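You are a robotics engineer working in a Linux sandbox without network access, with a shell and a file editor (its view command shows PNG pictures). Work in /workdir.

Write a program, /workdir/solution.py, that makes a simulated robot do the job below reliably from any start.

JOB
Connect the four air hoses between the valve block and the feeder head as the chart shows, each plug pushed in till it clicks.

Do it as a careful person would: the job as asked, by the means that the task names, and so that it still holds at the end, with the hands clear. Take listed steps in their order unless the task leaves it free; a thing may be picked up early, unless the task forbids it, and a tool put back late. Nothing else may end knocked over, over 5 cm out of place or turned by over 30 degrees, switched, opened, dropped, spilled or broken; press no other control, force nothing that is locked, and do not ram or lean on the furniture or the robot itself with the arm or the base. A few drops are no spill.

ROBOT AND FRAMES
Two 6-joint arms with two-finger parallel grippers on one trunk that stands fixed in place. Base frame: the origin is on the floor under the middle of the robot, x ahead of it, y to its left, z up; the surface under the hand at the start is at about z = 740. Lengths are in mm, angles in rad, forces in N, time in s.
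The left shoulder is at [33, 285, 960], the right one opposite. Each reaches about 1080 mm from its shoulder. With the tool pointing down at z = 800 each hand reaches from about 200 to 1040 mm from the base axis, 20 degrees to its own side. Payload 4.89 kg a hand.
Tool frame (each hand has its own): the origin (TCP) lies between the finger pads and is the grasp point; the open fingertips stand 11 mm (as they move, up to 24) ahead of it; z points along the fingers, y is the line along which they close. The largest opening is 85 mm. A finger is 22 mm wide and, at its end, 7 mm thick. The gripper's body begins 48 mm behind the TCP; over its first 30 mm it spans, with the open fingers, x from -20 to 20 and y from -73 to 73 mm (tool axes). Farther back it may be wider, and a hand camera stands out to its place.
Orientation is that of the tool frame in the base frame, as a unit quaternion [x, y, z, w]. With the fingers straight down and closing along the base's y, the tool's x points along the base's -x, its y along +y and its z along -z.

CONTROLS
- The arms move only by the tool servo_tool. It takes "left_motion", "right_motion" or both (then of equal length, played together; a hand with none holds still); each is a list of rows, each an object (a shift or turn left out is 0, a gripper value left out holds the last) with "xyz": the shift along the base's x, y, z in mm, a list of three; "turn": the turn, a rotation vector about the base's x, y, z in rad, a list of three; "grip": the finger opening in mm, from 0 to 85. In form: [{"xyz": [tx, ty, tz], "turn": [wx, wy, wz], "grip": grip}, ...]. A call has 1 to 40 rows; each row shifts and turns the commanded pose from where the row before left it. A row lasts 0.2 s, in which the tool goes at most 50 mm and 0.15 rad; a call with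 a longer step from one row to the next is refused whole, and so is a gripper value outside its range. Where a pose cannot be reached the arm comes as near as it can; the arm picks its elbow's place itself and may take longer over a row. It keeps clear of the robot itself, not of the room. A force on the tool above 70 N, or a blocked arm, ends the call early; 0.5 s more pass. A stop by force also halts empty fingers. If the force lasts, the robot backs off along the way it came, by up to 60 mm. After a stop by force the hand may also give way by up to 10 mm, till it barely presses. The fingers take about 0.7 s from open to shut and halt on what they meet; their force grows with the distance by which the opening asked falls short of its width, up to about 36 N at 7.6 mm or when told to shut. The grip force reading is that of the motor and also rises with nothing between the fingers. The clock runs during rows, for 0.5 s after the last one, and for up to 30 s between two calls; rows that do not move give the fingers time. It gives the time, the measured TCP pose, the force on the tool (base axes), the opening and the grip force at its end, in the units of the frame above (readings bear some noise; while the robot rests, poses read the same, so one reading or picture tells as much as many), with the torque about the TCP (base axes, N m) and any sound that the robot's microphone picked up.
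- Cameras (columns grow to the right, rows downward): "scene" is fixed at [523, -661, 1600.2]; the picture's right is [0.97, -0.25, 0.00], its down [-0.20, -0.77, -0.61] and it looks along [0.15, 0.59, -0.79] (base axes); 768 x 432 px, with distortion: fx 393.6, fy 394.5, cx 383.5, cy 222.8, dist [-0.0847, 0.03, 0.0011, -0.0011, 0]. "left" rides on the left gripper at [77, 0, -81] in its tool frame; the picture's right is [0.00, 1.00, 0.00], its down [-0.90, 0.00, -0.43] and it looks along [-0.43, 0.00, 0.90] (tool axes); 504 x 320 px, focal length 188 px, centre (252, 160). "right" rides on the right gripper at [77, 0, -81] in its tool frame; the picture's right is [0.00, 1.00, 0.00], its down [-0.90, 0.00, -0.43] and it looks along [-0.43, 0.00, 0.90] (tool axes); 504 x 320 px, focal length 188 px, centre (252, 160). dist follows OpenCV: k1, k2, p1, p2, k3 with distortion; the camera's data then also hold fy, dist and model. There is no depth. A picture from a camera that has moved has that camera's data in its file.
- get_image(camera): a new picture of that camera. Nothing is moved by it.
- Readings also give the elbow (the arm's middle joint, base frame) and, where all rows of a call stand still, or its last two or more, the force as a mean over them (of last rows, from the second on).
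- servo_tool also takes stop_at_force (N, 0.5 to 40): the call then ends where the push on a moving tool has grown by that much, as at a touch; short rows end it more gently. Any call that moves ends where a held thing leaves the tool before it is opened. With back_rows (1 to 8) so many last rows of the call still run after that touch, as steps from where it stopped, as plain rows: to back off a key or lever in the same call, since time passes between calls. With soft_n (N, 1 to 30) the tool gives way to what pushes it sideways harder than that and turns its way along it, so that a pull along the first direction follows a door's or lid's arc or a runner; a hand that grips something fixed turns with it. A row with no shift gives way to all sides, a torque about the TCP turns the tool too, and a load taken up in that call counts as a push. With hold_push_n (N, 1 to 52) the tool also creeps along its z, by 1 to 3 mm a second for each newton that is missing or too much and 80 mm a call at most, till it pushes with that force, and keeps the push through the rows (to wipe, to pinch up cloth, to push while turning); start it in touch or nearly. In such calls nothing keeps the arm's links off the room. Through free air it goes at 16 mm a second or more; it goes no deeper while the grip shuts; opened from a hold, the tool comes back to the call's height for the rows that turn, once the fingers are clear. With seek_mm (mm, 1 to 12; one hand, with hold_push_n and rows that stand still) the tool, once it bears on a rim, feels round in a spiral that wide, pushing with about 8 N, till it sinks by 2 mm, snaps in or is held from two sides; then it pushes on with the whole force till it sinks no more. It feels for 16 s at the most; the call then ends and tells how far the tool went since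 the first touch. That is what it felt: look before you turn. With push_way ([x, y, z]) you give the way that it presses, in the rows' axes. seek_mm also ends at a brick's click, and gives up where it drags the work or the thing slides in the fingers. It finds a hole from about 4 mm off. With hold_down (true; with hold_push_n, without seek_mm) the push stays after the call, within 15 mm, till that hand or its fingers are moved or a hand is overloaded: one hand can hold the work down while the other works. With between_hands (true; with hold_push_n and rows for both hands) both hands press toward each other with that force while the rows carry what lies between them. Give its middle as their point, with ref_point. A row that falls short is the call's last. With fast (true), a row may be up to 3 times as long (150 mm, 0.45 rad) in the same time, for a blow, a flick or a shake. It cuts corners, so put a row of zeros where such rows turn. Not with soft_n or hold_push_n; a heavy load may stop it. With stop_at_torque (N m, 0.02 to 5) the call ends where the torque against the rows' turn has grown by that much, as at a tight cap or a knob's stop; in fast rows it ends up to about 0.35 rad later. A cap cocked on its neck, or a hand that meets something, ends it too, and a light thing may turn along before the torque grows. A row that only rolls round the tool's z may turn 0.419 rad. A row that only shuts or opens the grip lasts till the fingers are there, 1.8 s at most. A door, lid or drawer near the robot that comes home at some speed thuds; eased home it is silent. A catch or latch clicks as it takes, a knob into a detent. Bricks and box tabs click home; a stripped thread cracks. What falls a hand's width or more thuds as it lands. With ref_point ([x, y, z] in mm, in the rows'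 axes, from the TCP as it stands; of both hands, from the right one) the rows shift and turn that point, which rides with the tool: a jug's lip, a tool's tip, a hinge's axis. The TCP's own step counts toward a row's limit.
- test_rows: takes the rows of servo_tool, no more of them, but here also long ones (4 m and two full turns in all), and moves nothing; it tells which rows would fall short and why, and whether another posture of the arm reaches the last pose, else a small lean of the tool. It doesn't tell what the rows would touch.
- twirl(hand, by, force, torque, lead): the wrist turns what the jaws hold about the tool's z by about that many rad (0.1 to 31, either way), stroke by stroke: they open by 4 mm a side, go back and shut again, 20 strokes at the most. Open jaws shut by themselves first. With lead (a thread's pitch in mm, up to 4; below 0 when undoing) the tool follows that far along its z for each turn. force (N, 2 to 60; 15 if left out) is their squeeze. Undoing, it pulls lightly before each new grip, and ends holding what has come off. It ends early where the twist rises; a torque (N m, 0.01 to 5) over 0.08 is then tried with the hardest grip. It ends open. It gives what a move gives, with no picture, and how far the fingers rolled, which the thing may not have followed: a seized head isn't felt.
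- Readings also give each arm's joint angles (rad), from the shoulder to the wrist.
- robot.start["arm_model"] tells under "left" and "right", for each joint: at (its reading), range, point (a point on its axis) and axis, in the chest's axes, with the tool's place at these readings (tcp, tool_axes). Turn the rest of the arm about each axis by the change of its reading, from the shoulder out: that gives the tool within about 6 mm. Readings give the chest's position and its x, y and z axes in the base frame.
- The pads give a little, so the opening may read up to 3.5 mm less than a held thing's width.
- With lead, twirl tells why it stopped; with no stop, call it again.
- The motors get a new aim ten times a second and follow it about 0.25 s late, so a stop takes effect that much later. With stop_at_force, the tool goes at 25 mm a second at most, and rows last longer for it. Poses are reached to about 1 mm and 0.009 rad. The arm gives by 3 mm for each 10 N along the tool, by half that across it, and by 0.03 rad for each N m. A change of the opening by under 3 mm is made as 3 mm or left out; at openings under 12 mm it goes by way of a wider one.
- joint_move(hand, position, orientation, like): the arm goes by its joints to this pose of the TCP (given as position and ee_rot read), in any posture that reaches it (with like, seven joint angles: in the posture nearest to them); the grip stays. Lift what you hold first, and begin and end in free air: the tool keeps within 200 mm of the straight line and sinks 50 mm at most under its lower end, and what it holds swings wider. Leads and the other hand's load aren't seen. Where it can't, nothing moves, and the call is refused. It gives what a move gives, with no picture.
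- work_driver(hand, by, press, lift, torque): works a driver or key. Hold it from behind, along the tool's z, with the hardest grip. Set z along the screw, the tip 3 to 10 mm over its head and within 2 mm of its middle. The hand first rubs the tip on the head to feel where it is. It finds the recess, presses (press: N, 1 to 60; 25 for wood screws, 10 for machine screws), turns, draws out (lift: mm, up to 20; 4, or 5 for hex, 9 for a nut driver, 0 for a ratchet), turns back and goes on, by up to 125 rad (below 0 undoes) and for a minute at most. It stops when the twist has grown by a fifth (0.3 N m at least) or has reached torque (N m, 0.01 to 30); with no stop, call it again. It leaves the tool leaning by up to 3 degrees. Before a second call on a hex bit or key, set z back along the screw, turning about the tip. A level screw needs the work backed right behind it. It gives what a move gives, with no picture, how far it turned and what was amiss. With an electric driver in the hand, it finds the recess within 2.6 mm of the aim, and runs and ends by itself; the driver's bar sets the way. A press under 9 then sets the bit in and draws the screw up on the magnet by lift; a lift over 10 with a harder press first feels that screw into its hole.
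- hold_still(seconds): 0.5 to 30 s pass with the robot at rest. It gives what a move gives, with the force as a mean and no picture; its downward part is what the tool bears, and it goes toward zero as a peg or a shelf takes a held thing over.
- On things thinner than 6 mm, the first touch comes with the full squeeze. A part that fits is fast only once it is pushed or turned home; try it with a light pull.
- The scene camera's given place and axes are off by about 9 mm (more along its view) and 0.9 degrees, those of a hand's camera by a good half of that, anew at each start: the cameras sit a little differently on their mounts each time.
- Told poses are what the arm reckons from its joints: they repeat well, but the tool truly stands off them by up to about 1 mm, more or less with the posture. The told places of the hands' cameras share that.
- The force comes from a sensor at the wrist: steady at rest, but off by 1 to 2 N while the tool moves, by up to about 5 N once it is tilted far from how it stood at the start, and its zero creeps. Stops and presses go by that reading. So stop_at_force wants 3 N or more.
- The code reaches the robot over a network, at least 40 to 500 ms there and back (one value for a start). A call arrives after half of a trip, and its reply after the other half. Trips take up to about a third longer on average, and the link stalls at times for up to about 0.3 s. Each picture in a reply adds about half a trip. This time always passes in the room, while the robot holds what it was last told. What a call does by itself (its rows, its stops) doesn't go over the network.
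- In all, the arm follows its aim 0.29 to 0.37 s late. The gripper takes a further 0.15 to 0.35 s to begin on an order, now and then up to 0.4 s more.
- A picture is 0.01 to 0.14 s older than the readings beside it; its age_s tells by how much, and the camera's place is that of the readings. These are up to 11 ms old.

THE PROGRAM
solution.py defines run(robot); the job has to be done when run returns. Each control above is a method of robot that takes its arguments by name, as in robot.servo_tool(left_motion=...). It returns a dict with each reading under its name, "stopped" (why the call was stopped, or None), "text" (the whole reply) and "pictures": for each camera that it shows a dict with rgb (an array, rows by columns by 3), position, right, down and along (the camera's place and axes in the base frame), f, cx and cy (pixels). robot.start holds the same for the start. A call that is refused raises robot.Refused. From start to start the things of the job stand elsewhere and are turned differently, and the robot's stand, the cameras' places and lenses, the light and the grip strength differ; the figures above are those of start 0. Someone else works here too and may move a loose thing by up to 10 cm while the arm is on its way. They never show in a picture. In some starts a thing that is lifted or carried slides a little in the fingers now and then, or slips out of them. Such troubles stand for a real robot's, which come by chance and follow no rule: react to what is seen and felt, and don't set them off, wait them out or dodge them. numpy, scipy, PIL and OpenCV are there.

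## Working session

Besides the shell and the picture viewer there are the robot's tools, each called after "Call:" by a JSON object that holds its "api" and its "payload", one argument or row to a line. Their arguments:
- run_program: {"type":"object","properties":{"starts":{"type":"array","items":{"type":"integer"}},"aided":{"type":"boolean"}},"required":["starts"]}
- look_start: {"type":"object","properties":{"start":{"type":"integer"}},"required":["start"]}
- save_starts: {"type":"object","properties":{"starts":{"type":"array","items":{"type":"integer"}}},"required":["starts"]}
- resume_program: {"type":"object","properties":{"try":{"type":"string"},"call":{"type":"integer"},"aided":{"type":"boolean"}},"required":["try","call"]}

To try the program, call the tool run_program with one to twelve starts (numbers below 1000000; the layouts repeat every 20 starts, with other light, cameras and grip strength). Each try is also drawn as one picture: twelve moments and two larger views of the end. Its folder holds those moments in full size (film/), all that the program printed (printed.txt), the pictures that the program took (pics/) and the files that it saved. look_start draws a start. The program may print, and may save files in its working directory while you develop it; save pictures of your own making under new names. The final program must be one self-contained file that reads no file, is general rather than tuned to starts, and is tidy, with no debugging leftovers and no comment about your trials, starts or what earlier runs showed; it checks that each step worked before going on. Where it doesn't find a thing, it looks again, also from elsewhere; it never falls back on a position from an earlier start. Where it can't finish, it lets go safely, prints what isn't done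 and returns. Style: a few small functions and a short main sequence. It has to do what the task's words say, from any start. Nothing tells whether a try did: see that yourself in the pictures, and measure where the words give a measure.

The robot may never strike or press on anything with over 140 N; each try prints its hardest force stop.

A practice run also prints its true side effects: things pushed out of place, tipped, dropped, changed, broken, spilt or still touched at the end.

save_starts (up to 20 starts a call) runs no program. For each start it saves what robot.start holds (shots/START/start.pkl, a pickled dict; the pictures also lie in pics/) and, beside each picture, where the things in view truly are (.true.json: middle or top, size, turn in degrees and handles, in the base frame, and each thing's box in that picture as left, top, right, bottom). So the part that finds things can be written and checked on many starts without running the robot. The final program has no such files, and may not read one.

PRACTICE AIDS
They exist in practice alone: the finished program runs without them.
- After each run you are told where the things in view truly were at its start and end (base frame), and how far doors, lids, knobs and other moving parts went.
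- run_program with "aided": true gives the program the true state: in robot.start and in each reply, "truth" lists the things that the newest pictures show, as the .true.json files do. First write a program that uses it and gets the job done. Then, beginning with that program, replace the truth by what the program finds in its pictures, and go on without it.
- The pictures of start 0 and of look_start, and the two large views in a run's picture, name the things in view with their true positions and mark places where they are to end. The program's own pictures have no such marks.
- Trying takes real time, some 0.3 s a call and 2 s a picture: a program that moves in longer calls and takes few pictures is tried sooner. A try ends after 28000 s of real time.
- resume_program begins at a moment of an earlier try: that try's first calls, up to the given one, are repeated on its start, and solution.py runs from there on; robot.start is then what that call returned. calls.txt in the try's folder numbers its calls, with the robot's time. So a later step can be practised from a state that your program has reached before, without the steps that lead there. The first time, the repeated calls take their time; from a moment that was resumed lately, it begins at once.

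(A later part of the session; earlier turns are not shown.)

```bash
cd /workdir && cat src/d_block.py src/e_arm.py
```

```text
# ---------------------------------------------------------------- seeing blocks

class Block:
    """A valve block or feeder head. Its pose lies amid its ports, with the axis pointing into them."""
    ACROSS = PORT_PITCH * np.array([1.5, 0.5, -0.5, -1.5])
    STEP = 0.5
    FACE = grid([0], np.arange(-100, 100, STEP), np.arange(-14, 34, STEP))[0]

    def __init__(self, place):
        self.place = np.array(place, float)  # x, y, z, yaw
        self.face = None
        self.plugged = set()

    pose = property(lambda self: Pose(self.place[:3], frame_of(self.place[3])))

    def boxes(self):
        """Body, fittings on top and plugs, each as (pose, lower corner, upper corner)."""
        corners = [((0, -100, -60), (80, 100, 37)), ((28, -88, 0), (68, 88, 83))]
        corners += [((-48, self.ACROSS[k] - 8, -8), (0, self.ACROSS[k] + 8, 8)) for k in self.plugged]
        return [(self.pose, np.array(low), np.array(high)) for low, high in corners]


@dataclass
class Port:
    name: str
    colour: str
    block: Block
    index: int
    clicked: bool = False

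    pose = property(lambda self: self.block.pose.shifted(0, Block.ACROSS[self.index], 0))
    plugged = property(lambda self: self.index in self.block.plugged)


def port_rows(view):
    """The two best rows of four yellow rings, as (score, block)."""
    step = 3.0
    spots = grid(np.arange(480, 980, step), np.arange(-450, 520, step), [PORT_Z])[:, :, 0]
    tint = view.yellowness / (view.rgb.max(2) + 20)
    circle = [heading(np.pi / 2, k * np.pi / 4) for k in range(8)]
    on = np.sort([view.sample(tint, spots + 7.3 * c) for c in circle], 0)[:6].mean(0)
    off = np.sort([view.sample(tint, spots + 15.0 * c) for c in circle], 0)[2:7].mean(0)
    ring = np.clip(on - off, -0.1, 0.3)
    yaws = np.arange(-60, 61, 2) * DEG
    scores = np.array([np.mean([cv2.warpAffine(ring, np.float32([[1, 0, v], [0, 1, u]]), ring.shape[::-1])
                                for u, v, _ in np.outer(Block.ACROSS / step, left_of(yaw))], 0) for yaw in yaws])
    rows = []
    for _ in range(2):
        k, i, j = np.unravel_index(scores.argmax(), scores.shape)
        rows.append((scores[k, i, j], Block([*spots[i, j], yaws[k]])))
        scores[:, length(spots - spots[i, j]) < 170] = -1
    return rows


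def match_mark(view, image, template, mark, reach):
    """Find a template of a block's face near the pose where it belongs. Gives the match and its pixel."""
    margin = int(reach / Block.STEP)
    spans = [(np.arange(size + 2 * margin) - (size - 1) / 2 - margin) * Block.STEP for size in template.shape]
    patch = view.sample(image, mark.at(grid([0], *spans)[0]))
    match = cv2.matchTemplate(*(cv2.GaussianBlur(part, (0, 0), 1.4) for part in (patch, template)), cv2.TM_CCOEFF_NORMED)
    i, j = np.array(np.unravel_index(match[1:-1, 1:-1].argmax(), np.array(match.shape) - 2)) + 1
    peaks = [k - margin + np.clip(0.5 * (a - c) / min(a - 2 * b + c, -1e-9), -1, 1)
             for k, (a, b, c) in ((i, match[i - 1:i + 2, j]), (j, match[i, j - 1:j + 2]))]
    return match[i, j], view.project(mark.at(np.array([0, *peaks]) * Block.STEP))


def sightings(views, block, reach):
    """The block's free rings and labels that show clearly, as (view, block, spot on the face, pixel)."""
    radius = length(grid(*2 * [np.arange(-26, 27) * Block.STEP]))
    ring = cv2.GaussianBlur(np.float32((radius > RING_IN) & (radius < RING_OUT)), (0, 0), 1.8)
    found = []
    for view, (k, across) in product(views, enumerate(Block.ACROSS)):
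        marks = [] if k in block.plugged else [(np.array([0, across, 0]), view.yellowness, ring)]
        if block.face is not None:
            column = int((across + 100) / Block.STEP)
            marks.append((np.array([0, across, 22]), view.grey, block.face[column - 38:column + 39, 51:94]))
        for spot, image, template in marks:
            mark = block.pose.shifted(*spot)
            towards = mark.local(view.eye)
            if length(towards) < 420 and -towards[0] > 0.35 * length(towards):
                match, pixel = match_mark(view, image, template, mark, reach)
                if match > (0.85 if reach < 5 else 0.75):
                    found.append((view, block, spot, pixel))
    return found


def settle(block, views):
    """A row of rings also fits one port further on. Give the block the place at which most rings show."""
    rows = [Block([*block.pose.at([0, step * PORT_PITCH, 0]), block.pose.yaw]) for step in (0, 1, -1)]
    return max(rows, key=lambda row: len(sightings(views, row, 16)))


def adjust(blocks, views, reaches, arms=()):
    """Bring the blocks' places, and the given arms' camera mounts, into line with the marks seen."""
    unknowns = [block.place for block in blocks] + [arm.mount for arm in arms]
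    expected = np.concatenate([[*block.place[:2], PORT_Z, block.place[3]] for block in blocks] + [np.zeros(7 * len(arms))])
    leeway = np.array([15, 15, 0.5, 0.05] * len(blocks) + [4, 4, 4, 0.008, 0.008, 0.008, 0.004] * len(arms))

    def misfit(x):
        for unknown, values in zip(unknowns, np.split(x, np.cumsum([len(u) for u in unknowns]))):
            unknown[:] = values
        errors = [(view.project(block.pose.at(spot)) - pixel) / 0.4 for view, block, spot, pixel in seen]
        return np.concatenate(errors + [(x - expected) / leeway])

    for reach in reaches:
        seen = [sighting for block in blocks for sighting in sightings(views, block, reach)]
        misfit(least_squares(misfit, np.concatenate(unknowns), loss="soft_l1", x_scale=leeway).x)
    return seen


def search_face(view, block):
    """Put the block where, in a wide range round its last place, its face matches best."""
    image, face = cv2.GaussianBlur(view.grey, (0, 0), 1.0), cv2.blur(block.face, (5, 5))[::5, ::5]
    strip = grid([0], np.arange(-230, 230, 2.5), np.arange(-14, 34, 2.5))[0]
    hits = []
    for turn, depth in product(np.arange(-30, 31, 3) * DEG, np.arange(-126, 127, 3)):
        pose = block.pose * Pose(np.array([depth, 0, 0]), frame_of(turn))
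        match = cv2.matchTemplate(view.sample(image, pose.at(strip)), face, cv2.TM_CCOEFF_NORMED)[:, 0]
        hits.append((match.max(), *pose.at([0, 2.5 * match.argmax() - 130, 0]), pose.yaw))
    block.place[:] = max(hits)[1:]


def track(block, views):
    """Update the block's place from its marks, also if it has been moved. Tells whether they confirm it."""
    before = block.place.copy()
    for moved in (False, True):
        if moved:
            search_face(views[0], block)
        guess = block.place.copy()
        seen = adjust([block], views, (10, 3))
        labels = {spot[1] for _, _, spot, _ in seen if spot[2]}
        if len(seen) >= 4 and len(labels) > moved and length(block.place[:2] - guess[:2]) < 14:
            return True
        block.place[:] = before
    return False


def shows_plug(views, port):
    barrel = port.pose.at(grid([-24, -20, -16], [-4, 0, 4], [0])[:, :, 0])
    return np.median([view.sample(view.tint(port.colour), barrel).mean() for view in views]) > 0.45


# ---------------------------------------------------------------- the arms

def clearance(points, blocks):
    """Each point's distance from the nearest part of the blocks."""
    gaps = []
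    for pose, low, high in (box for block in blocks for box in block.boxes()):
        outside = np.maximum(low - pose.local(points), pose.local(points) - high)
        gaps.append(length(np.maximum(outside, 0)) + np.minimum(outside.max(-1), 0))
    return np.min(gaps, 0)


def hand_outline(opening):
    """Points on the gripper and its camera, in the tool's frame."""
    back = np.arange(0, 140, 6.0)
    half_x = np.interp(back, [42, 46, 92, 98], [11, 20, 20, 38])
    half_y = np.interp(back, [14, 16, 37, 51, 88, 110], [opening / 2 + 7, opening / 2 + 13, opening / 2 + 13,
                                                         31 + 0.45 * opening, 61 + 0.13 * opening, 60])
    edge = [(u, v) for u, v in product(np.linspace(-1, 1, 7), np.linspace(-1, 1, 9)) if max(abs(u), abs(v)) == 1]
    body = [(u * x, v * y, FINGER - s) for s, x, y in zip(back, half_x, half_y) for u, v in edge]
    boxes = [grid([64, 100], [-15, 15], [-110, -74]), grid([-57], [-18, 18], [-140, -92])]
    return np.vstack([body] + [box.reshape(-1, 3) for box in boxes])


class Arm:
    def __init__(self, robot, name):
        self.robot, self.name, self.side, self.reading = robot, name, SIDE[name], robot.start
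        self.shoulder = np.add(robot.start["chest position"], robot.start["arm_model"][name]["point"][0])
        self.mount, self.cast = np.zeros(7), np.ones(3)
        self.corner = None  # beyond this x and y stand the machines beside the bench
        self.clicks = 0
        self.chance = np.random.default_rng(0)
        self.held = None  # the pose of a plug in the tool's frame
        self.full = 0.0  # the opening with that plug in the fingers

    @property
    def pose(self):
        return Pose(np.array(self.reading[self.name + "_position"]),
                    Rotation.from_quat(self.reading[self.name + "_ee_rot"]).as_matrix())

    @property
    def force(self):
        return np.array(self.reading.get(self.name + "_mean force", self.reading[self.name + "_contact_force"]))

    width = property(lambda self: self.reading[self.name + "_width"])
    holding = property(lambda self: self.held is not None and self.width > 0.6 * self.full)

    def look(self):
        return View(self, self.robot.get_image(camera=self.name)["pictures"][self.name])

    def forearm(self, pose):
        """The shoulder's turn for a pose of the tool, and the forearm's end as seen from the shoulder."""
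        wrist = pose.at([0, 0, -242]) - self.shoulder
        turn = bearing(wrist) + self.side * np.arcsin(min(134 / length(wrist[:2]), 1))
        link = np.cross(pose.frame[:, 2], left_of(turn))
        return turn, wrist + 134 * self.side * left_of(turn) - 100 * link / length(link)

    def stretch(self, pose):
        return length(self.forearm(pose)[1])

    def angles(self, pose):
        """The tool's yaw, roll and lean, with the yaw counted the way that the wrist can turn."""
        yaw, roll, pitch = Rotation.from_matrix(pose.frame * [-1, 1, -1]).as_euler("ZXY")
        turn = self.forearm(pose)[0]
        return np.array([turn + wrap(yaw - turn), roll, -pitch])

    def reaches(self, pose):
        turn, end = self.forearm(pose)
        links = np.linspace(self.shoulder, self.shoulder + end, 20)[:, :2]
        strikes = self.corner is not None and np.any(np.all((links - self.corner) * [1, self.side] > -70, axis=1))
        return length(end) < 795 and abs(self.angles(pose)[0] - turn) < 2.85 and not strikes

    def within_reach(self, pose):
        """The pose, drawn towards the middle of the robot's front as far as is needed."""
        way = np.array([480, 150 * self.side, pose.point[2]]) - pose.point
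        poses = [Pose(pose.point + share * way, pose.frame) for share in np.linspace(0, 1, 30)]
        return next((pose for pose in poses if self.reaches(pose)), poses[-1])

    def servo(self, rows, **options):
        try:
            self.reading = self.robot.servo_tool(**{self.name + "_motion": rows}, **options)
        except self.robot.Refused as refusal:
            raise Setback(f"a move was refused: {refusal}")
        self.clicks += "snap" in str(self.reading.get("heard", ""))
        return self.reading["stopped"]

    def shift(self, vector, rows=1, **options):
        return self.servo([{"xyz": (np.asarray(vector) / rows).tolist()}] * rows, **options)

    def grip(self, opening):
        self.servo([{"grip": opening}])

    def way(self, goal, steps):
        """Poses from the present one straight to a goal, in so many steps."""
        points = np.linspace(self.pose.point, goal.point, steps + 1)
        angles = np.linspace(self.angles(self.pose), self.angles(goal), steps + 1)
        return [Pose(point, tool_axes(*three)) for point, three in zip(points, angles)]

    def move(self, goal, step=40, grip=None, guard=None):
        """Go straight to a pose of the tool. A guard is the force at which the way counts as barred."""
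        for _ in range(2):
            start, turn = self.pose.point, abs(self.angles(goal) - self.angles(self.pose)).sum()
            poses = self.way(goal, int(min(max(length(goal.point - start) / step, turn / 0.13), 39)) + 1)
            rows = [{"xyz": (after.point - before.point).tolist(),
                     "turn": Rotation.from_matrix(after.frame @ before.frame.T).as_rotvec().tolist()}
                    for before, after in zip(poses, poses[1:])]
            rows[0].update({} if grip is None else {"grip": grip})
            stopped = self.servo(rows, **({"stop_at_force": guard} if guard else {}))
            if stopped:
                back = start - self.pose.point
                self.shift(back * min(1, 20 / (length(back) + 1)), rows=2)
                raise Setback(stopped)
            if length(goal.point - self.pose.point) < 2.5:
                return
        if length(goal.point - self.pose.point) > 6:
            raise Setback(f"the {self.name} hand fell short of its goal")

    def rise(self, height=BENCH + 200, guard=None):
        """Draw back along the fingers, then go up to where nothing stands in the way."""
        if self.pose.point[2] < min(height, BENCH + 130) - 10:
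            self.move(self.within_reach(self.pose.shifted(0, 0, -70)), step=20, guard=guard)
        if self.pose.point[2] < height - 10:
            self.move(self.within_reach(self.pose.raised(height - self.pose.point[2])), guard=guard)

    def fly(self, goal, grip=None):
        """Go to a pose over the top of everything on the bench, and round the machines beside it."""
        self.rise()
        *way, over = self.way(goal.raised(max(BENCH + 200 - goal.point[2], 0)), 5)
        for pose in way[1:]:
            if not self.reaches(pose):
                self.move(self.within_reach(pose))
        self.move(over, grip=grip)
        if goal.point[2] < BENCH + 195:
            self.move(goal)

    def park(self):
        home = Pose(np.array([370, 460 * self.side, BENCH + 320]), tool_axes(0))
        if length(self.pose.point - home.point) > 30:
            self.fly(home)

    def carry(self, plug, step=20, guard=6):
        """Move the held plug to a pose."""
        self.move(plug * self.held.inverse(), step, guard=guard)
        if not self.holding:
            raise Setback("the plug slipped out")
```

```bash
cd /workdir && cat src/f_cell.py src/g_pick.py
```

```text
# ---------------------------------------------------------------- getting to know the bench

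class Cell:
    """The arms and what is known of the bench."""

    def __init__(self, robot):
        self.arms = [Arm(robot, name) for name in SIDE]
        self.blocks = []
        self.front = self.middle = None  # the bench's front edge, and its middle from left to right
        self.ports = []
        self.last_seen = {}
        self.tried = []  # the tool's poses in earlier grasps
        self.studies = count()

    def other(self, arm):
        return self.arms[arm is self.arms[0]]

    def take(self, arm):
        """Have the other arm out of this one's way."""
        self.other(arm).park()
        return arm

    def neighbour(self, block):
        return self.blocks[block is self.blocks[0]]

    def nearest_arm(self, point):
        return self.take(self.arms[int(point[1] < 0.5 * (self.middle or 0))])

    def room(self, tool, opening):
        """How far the hand stays from the blocks at this pose."""
        return clearance(tool.at(hand_outline(opening)), self.blocks).min()


def facing(point, yaw, lean, back, height):
    return Pose(point - back * heading(yaw) + height * UP, tool_axes(yaw, 0, lean * DEG))


def find_blocks(cell):
    for x, y in ((480, 100), (420, -100), (560, -40), (400, 180)):
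        arm = cell.nearest_arm([x, y])
        arm.fly(Pose(np.array([x, y, BENCH + 240]), tool_axes(0, 0, 32 * DEG)), grip=85)
        rows = port_rows(arm.look())
        if rows[1][0] > 0.13:
            return sorted((block for _, block in rows), key=lambda block: -block.place[1])
    raise Setback("the two blocks are not to be seen")


def bench_edge(view, start, outward):
    """The point at which the pale bench ends, on the way from a start in a direction."""
    spots = Pose(np.array([*start[:2], BENCH]), frame_of(outward)).at(grid(np.arange(0, 400, 4), np.arange(-60, 61, 6), [0])[:, :, 0])
    grey = np.median(view.sample(view.grey, spots), 1)
    return spots[np.argmax(np.cumsum(grey - 0.7 * np.percentile(grey, 90))), 10]


def survey(cell):
    """Find both blocks and the bench's edges, and calibrate the hand cameras on the ports."""
    blocks, views, tops = find_blocks(cell), [], []
    middle = (blocks[0].place[:3] + blocks[1].place[:3]) / 2
    for arm, block in zip(cell.arms, blocks):
        centre, yaw = block.place[:3], block.place[3]
        cell.take(arm).fly(facing(middle, 0, 35, 150, 150), grip=85)
        views.append(arm.look())
        bench = middle + grid(range(-170, -60, 5), range(-200, 200, 5), [BENCH - PORT_Z])[:, :, 0]
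        cast = np.median(views[-1].sample(views[-1].rgb, bench), (0, 1)) * arm.cast / PAINT["bench"]
        arm.cast = cast / cast[1]
        for turn, lean, back, height in ((0, 30, 90, 85), (0.5, 25, 70, 100), (-0.5, 25, 70, 100), (0, 0, 60, 130)):
            arm.move(facing(centre, yaw + turn, lean, back, height))
            views.append(arm.look())
        arm.move(facing(middle + [0, 250 * arm.side, 0], 0, 0, 170, 280))
        tops.append(arm.look())
    blocks = [settle(block, views) for block in blocks]
    seen = Counter((block, spot[1]) for _, block, spot, _ in adjust(blocks, views, (16, 6, 3), cell.arms))
    if min(seen[ring] for ring in product(blocks, Block.ACROSS)) < 2:
        raise Setback("the ports do not show clearly")
    for block, own in zip(blocks, (views[1:4], views[6:9])):
        block.face = np.median([view.sample(view.grey, block.pose.at(Block.FACE)) for view in own], 0)
    cell.front = np.mean([bench_edge(view, view.eye + [130, 0, 0], np.pi)[0] for view in tops])
    for arm, view in zip(cell.arms, tops):
        arm.corner = np.array([cell.front + 165, bench_edge(view, [cell.front + 130, view.eye[1] + 100 * arm.side], arm.side * np.pi / 2)[1]])
    cell.middle = np.mean([arm.corner[1] for arm in cell.arms])
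    # The valve's labels are single digits, the feeder's are words.
    cell.blocks = sorted(blocks, key=lambda block: np.mean(block.face[:, 58:86] > block.face[:, 58:86].mean() * 1.15))
    cell.ports = [Port(name, colour, block, names.index(name)) for colour, pair in CHART.items()
                  for name, block, names in zip(pair, cell.blocks, PORT_NAMES)]


def look_from(arm, poses):
    """Views from near these poses, never quite the same twice."""
    views = []
    for pose in poses:
        pose = arm.within_reach(pose.shifted(*arm.chance.uniform(-12, 12, 2), 0))
        arm.move(pose) if views else arm.fly(pose, grip=85)
        views.append(arm.look())
    return views


def look_down(cell, point, offsets):
    """Views of the bench from above, at these offsets from a point."""
    arm = cell.nearest_arm(point)
    over = arm.within_reach(Pose(np.array([point[0], point[1] + 50 * arm.side, BENCH + 195]), tool_axes(0)))
    return look_from(arm, [Pose(over.point + [x, (y - 50) * arm.side, 0], over.frame) for x, y in offsets])


def inspect(cell, block):
    """See where a block stands and which of its ports hold their plugs."""
    for back, height in ((120, 150), (200, 170)):
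        poses = [facing(block.place[:3], block.place[3] + turn, 20, back, height) for turn in (0, 0.45, -0.45)]
        views = look_from(cell.nearest_arm(block.place), poses)
        if track(block, views):
            ports = [port for port in cell.ports if port.block is block]
            block.plugged = {port.index for port in ports if shows_plug(views, port)}
            for port in ports:
                port.clicked &= port.plugged
            return
    raise Setback("a block is not to be seen")


def rests_on_bench(plug):
    return plug.score > 0.4 and abs(plug.point[2] - LYING_Z - 4) < 11 and abs(plug.pitch) < 25 * DEG


def loose_plugs(cell, colour, wanted):
    """Look from place after place till so many plugs of this colour are found."""
    lookouts = [np.array([cell.front + x, cell.middle + y, BENCH])
                for x, y in ((140, 120), (140, -120), (330, 360), (330, -360), (140, 380), (140, -380), (280, 0))]
    hints = cell.last_seen.get(colour, [])
    if hints:
        hint = np.mean(hints, 0)
        lookouts = [hint] + sorted(lookouts, key=lambda point: length(point - hint))
    found = []
    for point in lookouts:
        views = look_down(cell, point, ((10, 50), (10, -50)))
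        for name in CHART:
            plugs = [plug for plug in lying_plugs(views, name) if clearance(plug.point, cell.blocks) > 0]
            if plugs and (name == colour or name not in cell.last_seen):
                cell.last_seen[name] = [plug.point for plug in plugs[:2]]
            for rough in plugs[:3] if name == colour else ():
                plug = fit_plug(views, colour, rough, np.array([8, 8, 4, 0.3, 0.1]))
                if rests_on_bench(plug) and all(length(plug.point - known.point) > 18 for known in found):
                    found.append(plug)
        if len(found) >= wanted:
            break
    if not found:
        raise Setback(f"no loose {colour} plug is to be seen")
    return found[:wanted]


# ---------------------------------------------------------------- picking a plug up

@dataclass
class Study:
    """A loose plug as seen from close by."""
    plug: Pose
    hose: list  # poses along its hose
    others: np.ndarray  # points of all other plugs and hose near it
    views: list


@dataclass
class Grasp:
    arm: Arm
    tool: Pose
    opening: float
    true: bool  # whether it holds the plug well enough to plug it in


def refit(views, colour, plug):
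    plug = fit_plug(views, colour, plug, np.array([5, 5, 4, 0.2, 0.1]))
    if not rests_on_bench(plug):
        raise Setback("the plug is no longer where it was seen")
    return plug


def study_plug(cell, plug, colour):
    bearings = np.array([60, -60, 180]) * DEG + 0.7 * next(cell.studies)  # each study is made from other places
    views = look_down(cell, plug.at([-15, 0, 0]), [65 * heading(angle)[:2] - [10, 0] for angle in bearings])
    clouds = {name: strand(views, name, plug.point) for name in CHART}

    def right_way_round(plug):
        hose = sum(length(spot.point - plug.point) < 70 for spot in hose_behind(plug, clouds[colour]))
        return hose + 2 * np.any(length(clouds["yellow"] - plug.at([22, 0, 0])) < 4)

    plug = refit(views, colour, max(plug, plug * Pose(np.zeros(3), frame_of(np.pi)), key=right_way_round))
    hose = hose_behind(plug, clouds[colour])
    spine = [plug.at([along, 0, 0]) for along in range(28, -28, -4)] + [spot.point for spot in hose]
    clouds[colour] = beside(views, clouds[colour], np.array(spine), 11)
    clouds["yellow"] = beside(views, clouds["yellow"], np.array(spine[:5]), 7)  # brass counts as yellow
    others = np.vstack(list(clouds.values()))
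    return Study(plug, hose, others[clearance(others, cell.blocks) > 0], views)


def hold_for(yaw, roll, lean, opening, point):
    """The tool's pose with the fingers round a point and their lowest corner just over the bench."""
    frame = tool_axes(yaw, roll, lean)
    tips = grid([-11, 11], [-opening / 2 - 7, opening / 2 + 7], [FINGER]).reshape(-1, 3) @ frame.T
    height = BENCH + 1 - tips[:, 2].min()
    return Pose(point + frame[:, 2] * (height - point[2]) / frame[2, 2], frame)


def entry_roll(cell, arm, port):
    """The roll about the port's axis at which the hand best gets there, and the room that it then has."""
    options = []
    for roll in np.array([0, 8, -8, 16, -16, 24, -24, 32, -32]) * DEG:
        frame = tool_axes(port.pose.yaw, roll, LEAN)
        tools = [Pose(port.pose.at([depth, 0, 0]) - GRIP * frame[:, 2], frame) for depth in (-17, -45, -70)]
        if all(arm.reaches(tool) for tool in tools):
            room = min(clearance(tool.at(hand_outline(24)), [cell.neighbour(port.block)]).min() for tool in tools)
            options.append((min(room, 10) - 3 * abs(roll), room, roll))
    return max(options)[:0:-1] if options else (0.0, -np.inf)


def grasps(cell, study, port):
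    """Ways to take the plug or its hose, each with its cost.

    The fingers may come askew, as the plug swings into line when they shut.
    """
    for arm, (behind, spot) in product(cell.arms, enumerate([study.plug] + study.hose)):
        enters = entry_roll(cell, arm, port)[1] > 0
        to_port = arm.stretch(Pose(port.pose.point, tool_axes(0, 0, LEAN)))
        turns, rolls, leans = ((0, 25, -25), (0,), (0,)) if behind else (range(-50, 51, 10), (0, 8, -8, 15, -15, 22, -22), (15, 0, 30))
        for flip, turn, roll, lean in product((0, 180), turns, rolls, leans):
            opening, yaw = 24 + 0.3 * abs(turn), spot.yaw + (flip + turn) * DEG
            tool = hold_for(yaw, roll * DEG, lean * DEG, opening, spot.point - (2.5 - abs(turn) / 30) * heading(yaw))
            true = enters and (behind, flip, roll, lean) == (0, 0, 0, 15)
            shallow = max(tool.at([0, 0, FINGER])[2] - BENCH - 4, 0)
            if shallow < 5:
                cost = (turn / 25) ** 2 + 7 * (not true) + shallow + flip / 180 + abs(roll) / 20 + lean / 100
                cost += min(behind, 1) * (2 + 0.5 * behind) + max(arm.stretch(tool), to_port) / 1000
                yield cost, Grasp(arm, tool, opening, true)


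def plan_grasp(cell, study, port):
    """The best way to take the plug: a true hold if there is room for it, else one to move it with."""
    options = []
    for cost, grasp in grasps(cell, study, port):
        caught = np.all(abs(grasp.tool.local(study.others)[:, :2]) < [13, grasp.opening / 2 + 8], axis=1).sum() > 20
        repeats = sum(length(tool.point - grasp.tool.point) < 8 and tool.axis @ grasp.tool.axis > 0.96 for tool in cell.tried)
        cost += 14 * caught + 7 * (caught and grasp.true) + 3 * repeats
        grasp.true &= not caught
        options.append((cost, grasp))
    for _, grasp in sorted(options, key=lambda option: option[0]):
        way = [grasp.tool.shifted(0, 0, -back) for back in (0, 40, 80)]
        if all(grasp.arm.reaches(tool) and cell.room(tool, grasp.opening) > 3 for tool in way):
            cell.tried.append(grasp.tool)
            return grasp
    raise Setback("there is no room for the fingers at the plug")


def touch_down(arm, tool):
    """Lower the hand to a pose till it touches. Gives how much higher than expected that was."""
    arm.move(tool.shifted(0, 0, -12), step=10, guard=8)
    arm.move(tool.shifted(0, 0, -9))
    arm.shift(14 * tool.frame[:, 2], rows=7, stop_at_force=4)
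    return arm.pose.point[2] + 1 - tool.point[2]


def pick_up(cell, study, port):
    """Take a plug from the bench. Gives the grasp."""
    grasp = plan_grasp(cell, study, port)
    arm = cell.take(grasp.arm)
    arm.fly(grasp.tool.shifted(0, 0, -130).raised(55), grip=grasp.opening)
    arm.move(grasp.tool.shifted(0, 0, -70), guard=8)
    plug = study.plug
    if length(plug.point - grasp.tool.at([0, 0, GRIP])) < 15:
        plug = refit(study.views + [arm.look()], port.colour, plug)
    shift, turn = (plug.point - study.plug.point) * [1, 1, 0], frame_of(plug.yaw - study.plug.yaw)
    tool = Pose(grasp.tool.point + shift, turn @ grasp.tool.frame)
    arm.move(tool.shifted(0, 0, -60), guard=8)
    early = touch_down(arm, tool)
    arm.servo([{"xyz": [0, 0, 1]}, {"grip": 0}])
    if arm.width < 1.5:
        raise Setback("the fingers missed the plug")
    pitch = plug.pitch if abs(plug.pitch) > 4 * DEG else 0.0
    height = LYING_Z + BARREL[1] * abs(np.sin(pitch))
    grasp.true &= abs(early) < 2.6 and abs(plug.point[2] - height) < 3 and pitch < LEAN and 13.5 < arm.width < 15.8
    if grasp.true:
        plug = Pose(np.array([*plug.point[:2], height + early]), frame_of(arm.angles(arm.pose)[0], 0, pitch))
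        plug.point -= arm.pose.local(plug.point)[1] * arm.pose.frame[:, 1]
    arm.held, arm.full = arm.pose.inverse() * plug, arm.width
    return grasp


def free_spot(cell, arm, colour, others):
    """A place near the held plug where it can be taken with a true hold, with no hose across the way there."""
    plug = arm.pose * arm.held
    ways = grid(*2 * [np.arange(-120, 121, 8)], [0]).reshape(-1, 3)
    spots = ways + [*plug.point[:2], LYING_Z]
    cost = np.maximum(length(ways), 60 - length(ways)) + 5 * np.maximum(70 - clearance(spots, cell.blocks), 0)
    cost += 5 * np.maximum(cell.front + 70 - spots[:, 0], 0) + 8 * np.maximum(32 - distance_on_plan(spots, others), 0)
    passed = distance_on_plan(arm.pose.point + np.linspace(0.2, 1, 12)[:, None, None] * ways, others[others[:, 2] > BENCH + 12])
    cost += 150 * (passed.min(0) < 14)
    for port in cell.ports:
        if port.colour == colour and port.plugged:
            span, side = port.pose.local(spots), np.sign(port.pose.local(plug.point)[1])
            cost += 5 * np.maximum(length(span) - 360, 0) + np.maximum(90 - side * span[:, 1], 0)
    for way in ways[np.argsort(cost)[:200]]:
        tools = [Pose(arm.pose.point + share * way, arm.pose.frame) for share in (0.3, 0.6, 1)]
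        if arm.reaches(tools[-1]) and min(cell.room(tool, 15) for tool in tools) > 0:
            return Pose(plug.point + way, plug.frame)
    return plug


def come_clear(arm):
    """Take the empty hand up gently. If a hose has caught on it, work that off."""
    for way in ((0, 0, 0), (-50, 0, 30), (60, 0, 30), (0, 60, 30), (0, -60, 30)):
        with excused():
            arm.move(arm.pose.shifted(*way), guard=5)
            return arm.rise(BENCH + 250, guard=7)
    raise Setback("a hose has caught on the hand")


def lay_down(cell, arm, colour, others=np.zeros((0, 3))):
    """Put the held plug down at a free place, or where its way there is barred."""
    with excused():
        if arm.pose.point[2] < BENCH + 35:
            arm.carry((arm.pose * arm.held).raised(10))
        arm.carry(free_spot(cell, arm, colour, others), guard=4.5)
    cell.last_seen[colour] = [arm.pose.point]
    if arm.holding:
        arm.shift([0, 0, BENCH + 15 - arm.pose.point[2]], rows=20, stop_at_force=4)
    arm.servo([{"xyz": [0, 0, 2]}, {"grip": max(arm.width + 10, 26)}])
    arm.held = None
    come_clear(arm)
```

```bash
cd /workdir && cat src/h_insert.py src/i_main.py src/z_dev.py
```

```text
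# ---------------------------------------------------------------- plugging in

def above(port):
    """Where a held plug and the block's face are both in the camera's view, with no ring behind the plug."""
    return port.pose.shifted(-42, PORT_PITCH / 2 * (1 if port.index > 1 else -1), 100)


def bring_to(cell, arm, port):
    """Carry the held plug round the front of the blocks to above its port."""
    goal = above(port)
    plug = (arm.pose * arm.held).raised(130)
    arm.carry(plug)
    side = np.sign(plug.point[1] - goal.point[1])
    for block, end in product(sorted(cell.blocks, key=lambda block: -side * block.place[1]), (side, -side)):
        way = np.linspace(plug.point, goal.point, 30) - 75 * UP
        corner = block.pose.shifted(-70, 130 * end, 95)
        if clearance(way, [block]).min() < 5 and (corner.point[1] - plug.point[1]) * side < 80:
            plug = arm.within_reach(corner * arm.held.inverse()) * arm.held
            arm.carry(plug)
    arm.carry(goal)


def take_aim(arm, port, roll):
    """See how the plug sits in the fingers and where the port is. Gives the pose for the nose at the hole."""
    views = [arm.look()]
    track(port.block, views)
    plug = fit_plug(views, port.colour, arm.pose * arm.held, np.array([4, 0.2, 0.1, 0.01, 0.06]))
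    if plug.score < 0.6:
        raise Setback("the plug does not show in the fingers")
    arm.held = arm.pose.inverse() * plug
    rolled = Pose(np.zeros(3), frame_of(0, roll))
    arm.carry(port.pose.shifted(-69, 0, 70))
    arm.carry((port.pose * rolled).shifted(-69, 0, 10))
    if not track(port.block, views + [arm.look()]):
        raise Setback("the port does not show clearly")
    return port.pose * rolled


def push(arm, hole, tip, force, deepest):
    """Push a point of the tool along the hole's axis till a click, the force or the depth, giving way sideways.

    Gives where the point got to and the force on it there, both in the hole's frame.
    """
    arm.servo([{}, {}, {}])
    rest, clicks, mouth = arm.force, arm.clicks, 0.0
    for _ in range(60):
        offset, load = hole.local(arm.pose.at(tip)), (arm.force - rest) @ hole.frame
        if load[0] < -3:  # after an early touch the depth counts from there
            mouth = min(mouth, offset[0])
        depth = offset[0] - mouth
        if arm.clicks > clicks or offset[0] > deepest or -load[0] > np.interp(depth, [1.5, 4], [9, force]):
            break
        step = np.clip(0.2 * load if depth > 3 or load[0] < -1.5 else -0.7 * offset, -1, 1)
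        step[0] = 1.5 if -load[0] < 20 else 2.5
        arm.servo([{"xyz": (hole.frame @ step).tolist()}, {}, {}])
    arm.shift(hole.frame @ [0.35 * load[0], 0, 0])
    return np.array([depth, *offset[1:]]), load


def start_plug(arm, port, hole):
    """Feel for the hole with the held plug, push it in as far as this hold allows, and let go."""
    clicks, nose = arm.clicks, arm.held.at([NOSE[1], 0, 0])
    deepest = min(SEAT + 2, -arm.held.shifted(NOSE[1], 0, 0).local([-11, 0, FINGER])[0] - 1)
    pecks, aim = list(PECKS), hole
    for _ in range(len(PECKS) + 3):
        arm.carry(aim.shifted(-33, 0, 0), step=10)
        arm.carry(aim.shifted(-31, 0, 0), guard=None)
        offset, load = push(arm, aim, nose, 19, deepest)
        if offset[0] > 5 or not pecks:
            break
        arm.shift(-6 * hole.axis)
        # On the hole's bevel the sideways force points to its middle.
        on_bevel = length(load[1:]) > 0.3 * abs(load[0]) and offset[0] > 0.5
        aim = aim.shifted(0, *(offset + load / length(load[1:]))[1:]) if on_bevel else hole.shifted(0, *pecks.pop(0))
    port.clicked = arm.clicks > clicks
    if not port.clicked and (offset[0] <= 5 or load[0] > -3):
        arm.shift(-(offset[0] + 15) * hole.axis, rows=3)
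        raise Setback("the plug does not find the hole")
    port.block.plugged.add(port.index)
    arm.grip(24)
    arm.held = None
    arm.rise(BENCH + 150)


def brace_pose(cell, arm, port):
    """A pose with the shut fingers just behind the block, as near to the port's axis as the arm gets."""
    for aside, roll, lean in product((0, 20, 40), (35, 45), (0, -12)):
        frame = tool_axes(port.pose.yaw, -arm.side * roll * DEG, lean * DEG)
        tip = port.pose.at([98, arm.side * aside, 12])
        tool = Pose(tip - FINGER * frame[:, 2], frame)
        if arm.reaches(tool) and min(cell.room(tool.raised(height), 0) for height in (0, 30, 60)) > 0 \
                and abs(port.block.pose.local(tip)[1]) < 92:
            return tool


def see_plug_in(cell, arm, port):
    """The pose of the plug that sticks in a port."""
    views = look_from(cell.take(arm), [facing(port.pose.point, port.pose.yaw + turn, 20, 85, 110) for turn in (0.45, -0.45)])
    if not track(port.block, views):
        raise Setback("the port does not show clearly")
    plug = fit_plug(views, port.colour, port.pose.shifted(SEAT - 3 - NOSE[1], 0, 0), np.array([5, 2, 3, 0.1, 0.15]))
    if plug.score < 0.62:
        raise Setback("the plug has come out of its port")
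    return plug


def hold_block(cell, arm, port):
    """Set the arm's shut fingers against the back of the port's block. Gives the way back, empty if it failed."""
    brace = brace_pose(cell, arm, port)
    if brace is None:
        return []
    way = [arm.within_reach(brace.raised(130).shifted(0, 0, -60)), brace.raised(70), brace]
    try:
        arm.fly(way[0], grip=0)
        arm.move(way[1], guard=8)
        arm.move(brace, step=10, guard=8)
        arm.shift(-18 * port.pose.axis, rows=9, stop_at_force=5)
    except Setback as setback:
        print(setback)
        arm.park()
        return []
    return way[::-1]


def press_home(cell, port):
    """Take a started plug by its collar and push on its barrel, with the other hand behind the block."""
    def drawback(arm):
        cramped, alone = entry_roll(cell, arm, port)[1] < 0, brace_pose(cell, cell.other(arm), port) is None
        return cramped, alone, arm.stretch(Pose(port.pose.point, tool_axes(0, 0, LEAN)))

    arm = min(cell.arms, key=drawback)
    plug, roll = see_plug_in(cell, arm, port), entry_roll(cell, arm, port)[0]
    hole = port.pose * Pose(np.zeros(3), frame_of(0, roll))
    depth = hole.local(plug.point)[0] + NOSE[1]
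    frame = tool_axes(hole.yaw, roll, LEAN)
    tool = Pose(hole.at([depth - 54, 0, -2]) - GRIP * frame[:, 2], frame)
    arm.move(tool.shifted(0, 0, -70), grip=24)
    arm.move(tool, step=10, guard=8)
    arm.move(tool)
    arm.grip(0)
    way_back, clicks = hold_block(cell, cell.other(arm), port), arm.clicks
    _, load = push(arm, hole, arm.pose.local(hole.at([depth - 2.5, 0, 0])), 52, SEAT + (9 if way_back else 4))
    port.clicked = arm.clicks > clicks or -load[0] > 50
    arm.grip(24)
    arm.move(tool)
    for pose in way_back:
        cell.other(arm).move(pose, step=20)
    cell.take(arm).rise(BENCH + 150)
    if not port.clicked:
        raise Setback("the plug has not clicked")


def make_way(cell, port):
    """If the other block stands too close before a port, push it a little aside."""
    if max(entry_roll(cell, arm, port)[1] for arm in cell.arms) > 3:
        return
    block = cell.neighbour(port.block)
    side, arm = np.sign(block.pose.local(port.pose.point)[1]), cell.nearest_arm(block.place)
    frame = tool_axes(block.pose.yaw, -side * 20 * DEG)
    tools = [Pose(block.pose.at([depth, 122 * side, 10]) - FINGER * frame[:, 2], frame) for depth in (40, 25, 12)]
    tool = next((tool for tool in tools if cell.room(tool, 0) > 3), tools[-1])
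    arm.fly(tool.shifted(0, 0, -90), grip=0)
    arm.move(tool, guard=8)
    inward = -side * block.pose.frame[:, 1]
    arm.shift(25 * inward, rows=10, stop_at_force=5)
    goal = arm.pose.point + 18 * inward
    for _ in range(10):
        if (goal - arm.pose.point) @ inward > 2:
            arm.shift(4 * inward, rows=2)
    arm.shift(-25 * inward, rows=2)
    inspect(cell, block)


# ---------------------------------------------------------------- the job

def choose_end(cell, ends):
    """Which port of a hose comes next, and the plug for it."""
    free = [port for port in ends if not port.plugged]
    plugs = loose_plugs(cell, ends[0].colour, len(free))
    aside = np.mean([plug.point[1] for plug in plugs]) - np.mean([block.place[1] for block in cell.blocks])
    if abs(aside) > 225 or len(plugs) == 1:
        # Inner plug to the near port, so that the other plug stays clear of the hoses before the blocks.
        plug = min(plugs, key=lambda plug: aside * plug.point[1])
        port = max(free, key=lambda port: aside * port.pose.point[1])
    else:
        # Front plug first; the left one of the pair goes to the left, so that the hose does not cross itself.
        plug, other = sorted(plugs, key=lambda plug: plug.point[0])
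        leftward = (plug.point - other.point) @ left_of(bearing(plug.axis + other.axis))
        port = max(free, key=lambda port: leftward * port.pose.point[1])
    cell.last_seen[port.colour] = [(other.point + port.pose.at([-100, 0, 0])) / 2 for other in plugs if other is not plug] or [plug.point]
    return port, plug


def plug_in_next(cell, ends):
    """Bring one more plug of a hose into its port, or to a place where it is easier to take."""
    port, plug = choose_end(cell, ends)
    study = study_plug(cell, plug, port.colour)
    grasp = pick_up(cell, study, port)
    if not grasp.true:
        return lay_down(cell, grasp.arm, port.colour, study.others)
    bring_to(cell, grasp.arm, port)
    hole = take_aim(grasp.arm, port, entry_roll(cell, grasp.arm, port)[0])
    start_plug(grasp.arm, port, hole)


def let_go(cell, colour):
    """Put down what the hands hold and take them up."""
    for arm in 2 * cell.arms:
        with excused():
            if arm.holding:
                lay_down(cell, arm, colour)
            arm.held = None
            if arm.pose.point[2] < BENCH + 130:
                arm.grip(max(arm.width, 24))
                come_clear(arm)


def connect(cell, colour):
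    ends = [port for port in cell.ports if port.colour == colour]
    for _ in range(14):
        started = [port for port in ends if port.plugged and not port.clicked]
        try:
            if started:
                press_home(cell, started[0])
            elif not all(port.clicked for port in ends):
                plug_in_next(cell, ends)
        except Setback as setback:
            print(f"{colour} hose: {setback}")
            let_go(cell, colour)
            for block in cell.blocks:
                inspect(cell, block)


def run(robot):
    cell = Cell(robot)
    for _ in range(3):
        with excused():
            if not cell.ports:
                survey(cell)
            for port in cell.ports:
                if not port.plugged:
                    make_way(cell, port)
            for colour in CHART:
                connect(cell, colour)
            for block in cell.blocks:
                inspect(cell, block)
            if all(port.clicked for port in cell.ports):
                break
    for arm in 2 * cell.arms:
        with excused():
            arm.park()
    missing = [f"{colour} hose at {name}" for colour, pair in CHART.items() for name in pair
               if not any(port.clicked and port.name == name for port in cell.ports)]
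    print("Not done: " + ", ".join(missing) if missing else "All four hoses are connected.")




# ================= dev logging (not in the final file)
import pickle as _pk, traceback as _tb, functools as _ft
_LOG=[]; _TXT=[]; _ST={'n':0,'t':0,'truth':[],'depth':0}
def _f(x):
    if isinstance(x,Pose): return f"P({x.point[0]:.1f},{x.point[1]:.1f},{x.point[2]:.1f} y{x.yaw/DEG:.1f} p{x.pitch/DEG:.1f} s{x.score:.2f})"
    if isinstance(x,(float,np.floating)): return f"{x:.2f}"
    if isinstance(x,np.ndarray): return str(np.round(x,2).tolist()) if x.size<9 else 'arr'
    if isinstance(x,(list,tuple)): return '['+' '.join(map(_f,x[:4]))+(f' ..{len(x)}' if len(x)>4 else '')+']'
    if isinstance(x,Port): return f"{x.colour}@{x.name}"
    if isinstance(x,Arm): return x.name
    if isinstance(x,Block): return f"B({x.place[0]:.1f},{x.place[1]:.1f},{x.place[2]:.1f} y{x.place[3]/DEG:.1f})"
    if isinstance(x,Grasp): return f"G({x.arm.name} {np.round(x.arm.angles(x.tool)/DEG).tolist()} o{x.opening} {x.true} w{x.arm.width})"
    if isinstance(x,View): return f"v{x.picture.get('k')}"
    if isinstance(x,(Cell,Study)): return ''
    return str(x)[:60]
def _say(s): _TXT.append(f"{_ST['n']:4d} {_ST['t']:6.1f} "+' '*_ST['depth']+s)
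class _Proxy:
    def __init__(s,r): s.r=r; s.start=r.start; s.Refused=r.Refused
    def __getattr__(s,name):
        def call(**k):
            _ST['n']+=1; o=getattr(s.r,name)(**k)
            if 'clock' in o: _ST['t']=o['clock']
            if name=='get_image':
                p=o['pictures'][k['camera']]; p['k']=len(_LOG); _ST['truth']=o.get('truth') or []
                _LOG.append(dict(p,cam=k['camera'],truth=_ST['truth'],tag=str(_ST['n']),last=_ST.get(k['camera'])))
            if name=='servo_tool':
                h='left' if 'left_motion' in k else 'right'; _ST[h]={q:v for q,v in o.items() if q not in('pictures','truth')}
                ex=[x for x in o['text'].split('\n') if not x.startswith(('left','right','chest','clock','hardest','stops so'))]
                if _ST.get('push'):
                    hole,tip,arm=_ST['push']; arm.reading=o
                    _ST.setdefault('rest',arm.force); q=hole.local(arm.pose.at(tip)); f=(arm.force-_ST['rest'])@hole.frame
                    _ST['line'].append(f"{q[0]:.1f},{q[1]:.1f},{q[2]:.1f}:{-f[0]:.0f},{f[1]:.0f},{f[2]:.0f}{o.get('heard','')}{'STOP' if o['stopped'] else ''}")
                elif ex and not(k.get('stop_at_force',9) in(4,5) and not o.get('heard') and 'as was asked' in str(o['stopped'])): _say(f"  . {h} {o[h+'_position']} F{o[h+'_contact_force']} w{o[h+'_width']} "+' '.join(ex).replace('the force on the tool changed by as much as was asked','GUARD')[:200])
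            return o
        return call
def _near(colour,p):
    T=[t for t in _ST['truth'] if t['name']==colour+' plug']
    if not T: return ''
    t=min(T,key=lambda t:length(np.array(t['centre'])-p.point)); y=(t['yaw']+90)*DEG; pi=(t['tilt']-90)*DEG
    c=np.array(t['centre'])-2.5*heading(y,pi)
    return f" err{_f((p.point-c)@p.frame)} dy{wrap(p.yaw-y)/DEG:.1f} truepitch{t['tilt']-90}"
def _trace(name):
    fn=globals()[name]
    def w(*a,**k):
        if name=='push': _ST.update(push=(a[1],a[2],a[0]),line=[]); _ST.pop('rest',None)
        if name in _OPEN: _say(f"{name} "+' '.join(map(_f,a))+(str(k) if k else ''))
        _ST['depth']+=1
        try: r=fn(*a,**k)
        except Setback as e: _say(f"!! {name}: {e}"); raise
        finally: _ST['depth']-=1; _ST['push']=None
        if name=='push': _say('push '+' | '.join(_ST['line']))
        elif name=='fit_plug': _say(f"fit {_f(a[0])} {_f(r)} moved{_f(a[2].local(r.point))}"+_near(a[1],r))
        elif name=='track': _say(f"track {_f(a[0])} {_f(a[1])} {r} n={len(sightings(a[1],a[0],3))}")
        elif name=='survey': _say('survey '+_f(a[0].blocks)+_f([x.corner for x in a[0].arms])+str([np.round(x.mount,3).tolist()+np.round(x.cast,2).tolist() for x in a[0].arms])); _ST['cal']={x.name:(x.mount.copy(),x.cast.copy()) for x in a[0].arms}; _ST['blocks']=[(b.place.copy(),b.face) for b in a[0].blocks]
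        elif name=='inspect': _say(f'inspect {_f(a[1])} {a[1].plugged}')
        elif name=='hold_block': _say(f'hold_block {a[1].name} {len(r)}')
        elif name=='plan_grasp': _say(f'plan {_f(r)} at {_f(a[1].plug.local(r.tool.at([0,0,GRIP])).round())} dyaw {wrap(r.arm.angles(r.tool)[0]-a[1].plug.yaw)/DEG:.0f} hose{len(a[1].hose)}')
        elif r is not None: _say(f"{name} -> {_f(r)}")
        return r
    globals()[name]=w
_OPEN=['connect','pick_up','lay_down','bring_to','take_aim','start_plug','press_home','let_go']
for _n in _OPEN+['push','fit_plug','track','survey','touch_down','free_spot','see_plug_in','inspect','plan_grasp','hold_block']:
    if _n in globals(): _trace(_n)
_run=run; _print=print
def print(x): _say('PRINT '+str(x)); _ST['said']=_ST.get('said',0)+1; _ST['lastsaid']=str(x)
def run(robot):
    try: _run(_Proxy(robot))
    except Exception: _say(_tb.format_exc()); _print(_tb.format_exc()[-600:])
    finally:
        _print(_ST.get('said'),_ST.get('lastsaid'))
        open('trace.txt','w').write('\n'.join(_TXT)+'\n'); _pk.dump([dict(l,rgb=cv2.imencode('.jpg',np.asarray(l['rgb'],np.uint8),[cv2.IMWRITE_JPEG_QUALITY,97,cv2.IMWRITE_JPEG_SAMPLING_FACTOR,cv2.IMWRITE_JPEG_SAMPLING_FACTOR_444])[1]) for l in _LOG],open('log.pkl','wb')); _pk.dump({k:_ST.get(k) for k in('cal','blocks')},open('cal.pkl','wb'))
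```

```bash
cd /workdir && cat t8.py ed.py pr.py ov.sh sn.py ends.py sh2.py; ls runs | tail -20; python3 tr.py runs/017_start210 | head -20
```

```text
from caps import *
import dl,time
def setup(run):
    L,V,C=load('runs/'+run); s=int(run.split('start')[1])
    c=Cell(R); c.blocks=[Block(p) for p,f in C['blocks']]; c.front=380; c.middle=0
    for b,(p,f) in zip(c.blocks,C['blocks']): b.face=f
    c.ports=[Port(name, colour, block, names.index(name)) for colour, pair in CHART.items() for name, block, names in zip(pair, c.blocks, PORT_NAMES)]
    return L,V,c
if __name__=='__main__':
  for run,ks,col,g,pi,pl in (('17',(31,32,33),'green',(521,47.5,141),2,([0],[1])),('17',(84,85,86),'green',(605,174,68),2,([0],[1,2])),('17',(220,221,222),'green',(520,182,60),2,([0,1,2],[0,1,2,3])),('9',(45,46,47),'green',(592,101.6,-138),3,([0,3],[1])),('6',(53,54,55),'blue',(671.6,319.5,73),4,([0,3],[1,2]))):
    L,V,c=setup('014_start'+run); vs=[V[k] for k in ks]; dl.look_down=lambda *a:vs
    for b,q in zip(c.blocks,pl): b.plugged=set(q)
    t=time.time(); st=study_plug(c,Pose(np.array([*g[:2],LYING_Z]),frame_of(g[2]*DEG)),col); p=st.plug
    print(run,p.point,round(p.yaw/DEG),round(p.pitch/DEG),round(p.score,2),[(q['centre'],q['tilt']) for q in L[ks[0]]['truth'] if q['name']==col+' plug'],len(st.hose),len(st.others))
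    g=plan_grasp(c,st,c.ports[pi]); print('   ',g.arm.name,g.arm.angles(g.tool)/DEG,p.local(g.tool.at([0,0,GRIP])),g.true,round(time.time()-t,1))
    a=g.arm; tl=g.tool.raised(11); a.reading=dict(a.reading); a.reading[a.name+'_position']=tl.point; a.reading[a.name+'_ee_rot']=Rotation.from_matrix(tl.frame).as_quat(); a.held=g.tool.inverse()*p
    print('    spot',free_spot(c,a,col,st.others).point, free_spot(c,a,col,np.zeros((0,3))).point)
  L,V,c=setup('014_start5')
  for a,k in zip(c.arms,([647.25, 721.52],[647.25, -473.27])): a.corner=np.array(k)
  port=c.ports[7]; l,r=c.arms; br=brace_pose(c,r,port); home=Pose(np.array([370,-460,1060.]),tool_axes(0)); up=br.raised(130).shifted(0,0,-60)
  print([(int(gap(r,r.within_reach(p),l,pusher(port))[0]),r.reaches(p),int(r.stretch(p))) for p in line(r,home,up,6)],r.stretch(br))
def sub(f,a,b):
    p='/workdir/src/'+f; s=open(p).read(); assert s.count(a)==1,(f,a,s.count(a)); open(p,'w').write(s.replace(a,b))
def between(f,a,b,new):
    p='/workdir/src/'+f; s=open(p).read(); i=s.index(a); j=s.index(b,i) if b else len(s); open(p,'w').write(s[:i]+new+s[j:])
import sys,re,glob
# setbacks with one line of context
for d in sorted(glob.glob(f'runs/{sys.argv[1]}_start*')):
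    L=open(d+'/trace.txt').read().split('\n'); n=sum(' lay_down ' in l for l in L); ph=sum(' press_home  ' in l for l in L)
    print('==',d[5:],'lay',n,'press',ph)
    if len(sys.argv)>2 and d.split('start')[1] in sys.argv[2:]: continue
    ctx=''
    for l in L:
        m=re.match(r'\s*(\d+)\s+[\d.]+ (.*)',l)
        if not m: print(l[:150]); continue
        t=m[2].strip()
        if re.match(r'(pick_up  |lay_down|bring_to|take_aim|start_plug|press_home|let_go)',t): ctx=re.sub(r'P\(.*?\)|\[v.*?\]','',t)[:40]
        if t.startswith('.') and 'heard: snap' not in t: print(m[1],ctx,'|',re.sub(r'stopped in row|; the comm.*|\(\w+ hand\): ','',t)[:130])
        elif t.startswith('PRINT') and 'All four' not in t and 'in the way' not in t: print(m[1],ctx,'|',t[6:110])
r=$1; shift
for s in $@; do echo "== $s"; python3 tr.py runs/${r}_start$s | awk '/connect  /{if(l)print l; l=$1" "$3":"} /plan G/{l=l" "(($0~/True/)?"T":"f")} /lay_down  /{l=l"L"} /press_home  /{l=l"P"} /PRINT/{l=l"!"} END{print l}' | grep -v ":$" | cut -c1-120; done
import re,glob,sys
for d in sorted(glob.glob(f'runs/{sys.argv[1]}_start*')):
    last={};cur=None
    for l in open(d+'/trace.txt'):
        m=re.search(r'(?:start_plug \w+|press_home ) (\w+@\w+)',l)
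        if m: cur=m[1]
        if re.match(r'\s*\d+\s+[\d.]+\s+push ',l):
            s=[x for x in l.split(' | ') if 'snap' in x]; f=max(int(x) for x in re.findall(r':(-?\d+),',l))
            last[cur]=(s[0].split(',')[0].split()[-1] if s else 'NONE')+f'/{f}'
    print(d[5:],len(last),' '.join(last.values()))
import sys,glob,pickle,cv2,numpy as np
from mont import mont
from lg import getlog
ims=[]
for d in sorted(glob.glob(f'runs/{sys.argv[1]}_start*')):
    L=getlog(d)
    i=np.array(L[-5]['rgb']).copy()[:250,40:460]; i=np.ascontiguousarray(i); cv2.putText(i,d.split('start')[1],(3,16),0,0.6,(255,0,255),2); ims.append(i)
mont(ims,4,'v/m.png',0.9)
import sys,pickle,cv2,numpy as np
from mont import mont
from lg import getlog
# sh2.py "014_start6:56,57 014_start9:3" cols scale
ims=[]
for part in sys.argv[1].split():
    r,ks=part.split(':'); L=getlog('runs/'+r)
    for k in ks.split(','):
        i=np.array(L[int(k)]['rgb']).copy(); cv2.putText(i,f"{r.split('start')[1]}:v{k}",(3,14),0,0.5,(255,0,255),1); ims.append(i)
mont(ims,int(sys.argv[2]),'v/m.png',float(sys.argv[3]) if len(sys.argv)>3 else 1)
016_start111
016_start112
016_start113
016_start114
016_start115
016_start116
016_start117
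016_start119
017_start200
017_start201
017_start202
017_start205
017_start206
017_start208
017_start209
017_start210
017_start214
017_start217
017_start218
017_start219
28 survey [B(621.7,93.6,787.6 y0.5) B(737.8,-130.8,787.9 y5.3)][[597.46, 621.68] [597.46, -572.27]][[0.086, -1.356, 1.858, 0.003, 0.002, -0.001, -0.001, 1.06, 1.0, 0.98], [-1.27, 0.19, 7.628, -0.005, 0.002, 0.003, 0.001, 0.97, 1.0, 1.04]]
28 connect  red
33  fit [v13 v14] P(488.3,123.9,747.3 y-103.1 p-0.9 s0.80) moved[0.08, 0.28, -0.11]
33  fit [v13 v14] P(586.1,101.0,746.7 y-102.6 p-3.3 s0.77) moved[0.97, 0.16, -0.65]
39  fit [v15 v16 v17] P(488.5,123.8,746.3 y-103.0 p-1.4 s0.72) moved[0.07, 0.19, -0.98]
39  pick_up   red@CARRY
39   plan G(right [-103.0, 0.0, 15.0] o24.0 True w85.2) at [-3.0, 0.0, 1.0] dyaw 0 hose8
43   fit [v15 v16 v17 v18] P(488.9,123.3,746.2 y-103.5 p0.0 s0.71) moved[0.42, 0.44, -0.06]
47   touch_down -> 0.65
48  pick_up -> G(right [-103.0, 0.0, 15.0] o24.0 True w14.8)
48  bring_to  right red@CARRY
51   fit [v19] P(695.7,-133.9,888.0 y4.8 p-0.1 s0.81) moved[-1.08, 0.68, 0.01]
72   push 0.7:0,0,0 1.6:1,1,1 2.2:3,-1,1 2.9:6,0,2 4.9:6,1,0 6.4:5,2,0 7.3:8,0,2 7.7:11,-1,2 8.1:13,0,2 8.8:17,-1,2 11.4:13,0,0 12.9:12,-1,-1snap 13.0:0,1,-4
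80  fit [v21 v22] P(602.6,78.3,747.4 y49.7 p0.4 s0.83) moved[-1.03, 0.35, -0.03]
87  fit [v23 v24 v25] P(602.5,78.1,747.9 y49.3 p2.8 s0.77) moved[-0.21, -0.02, 0.57]
87  pick_up   red@1
87   plan G(left [9.0, 0.0, 15.0] o36.0 True w85.2) at [-1.0, 1.0, -0.0] dyaw -40 hose8
90   fit [v23 v24 v25 v26] P(602.5,78.1,748.1 y49.3 p2.5 s0.77) moved[0.0, 0.08, 0.15]
94   touch_down -> -0.15
95  pick_up -> G(left [9.0, 0.0, 15.0] o36.0 True w14.8)Traceback (most recent call last):
  File "/workdir/tr.py", line 13, in <module>
    print(n,t[:330])
    ~~~~~^^^^^^^^^^^
BrokenPipeError: [Errno 32] Broken pipe
```

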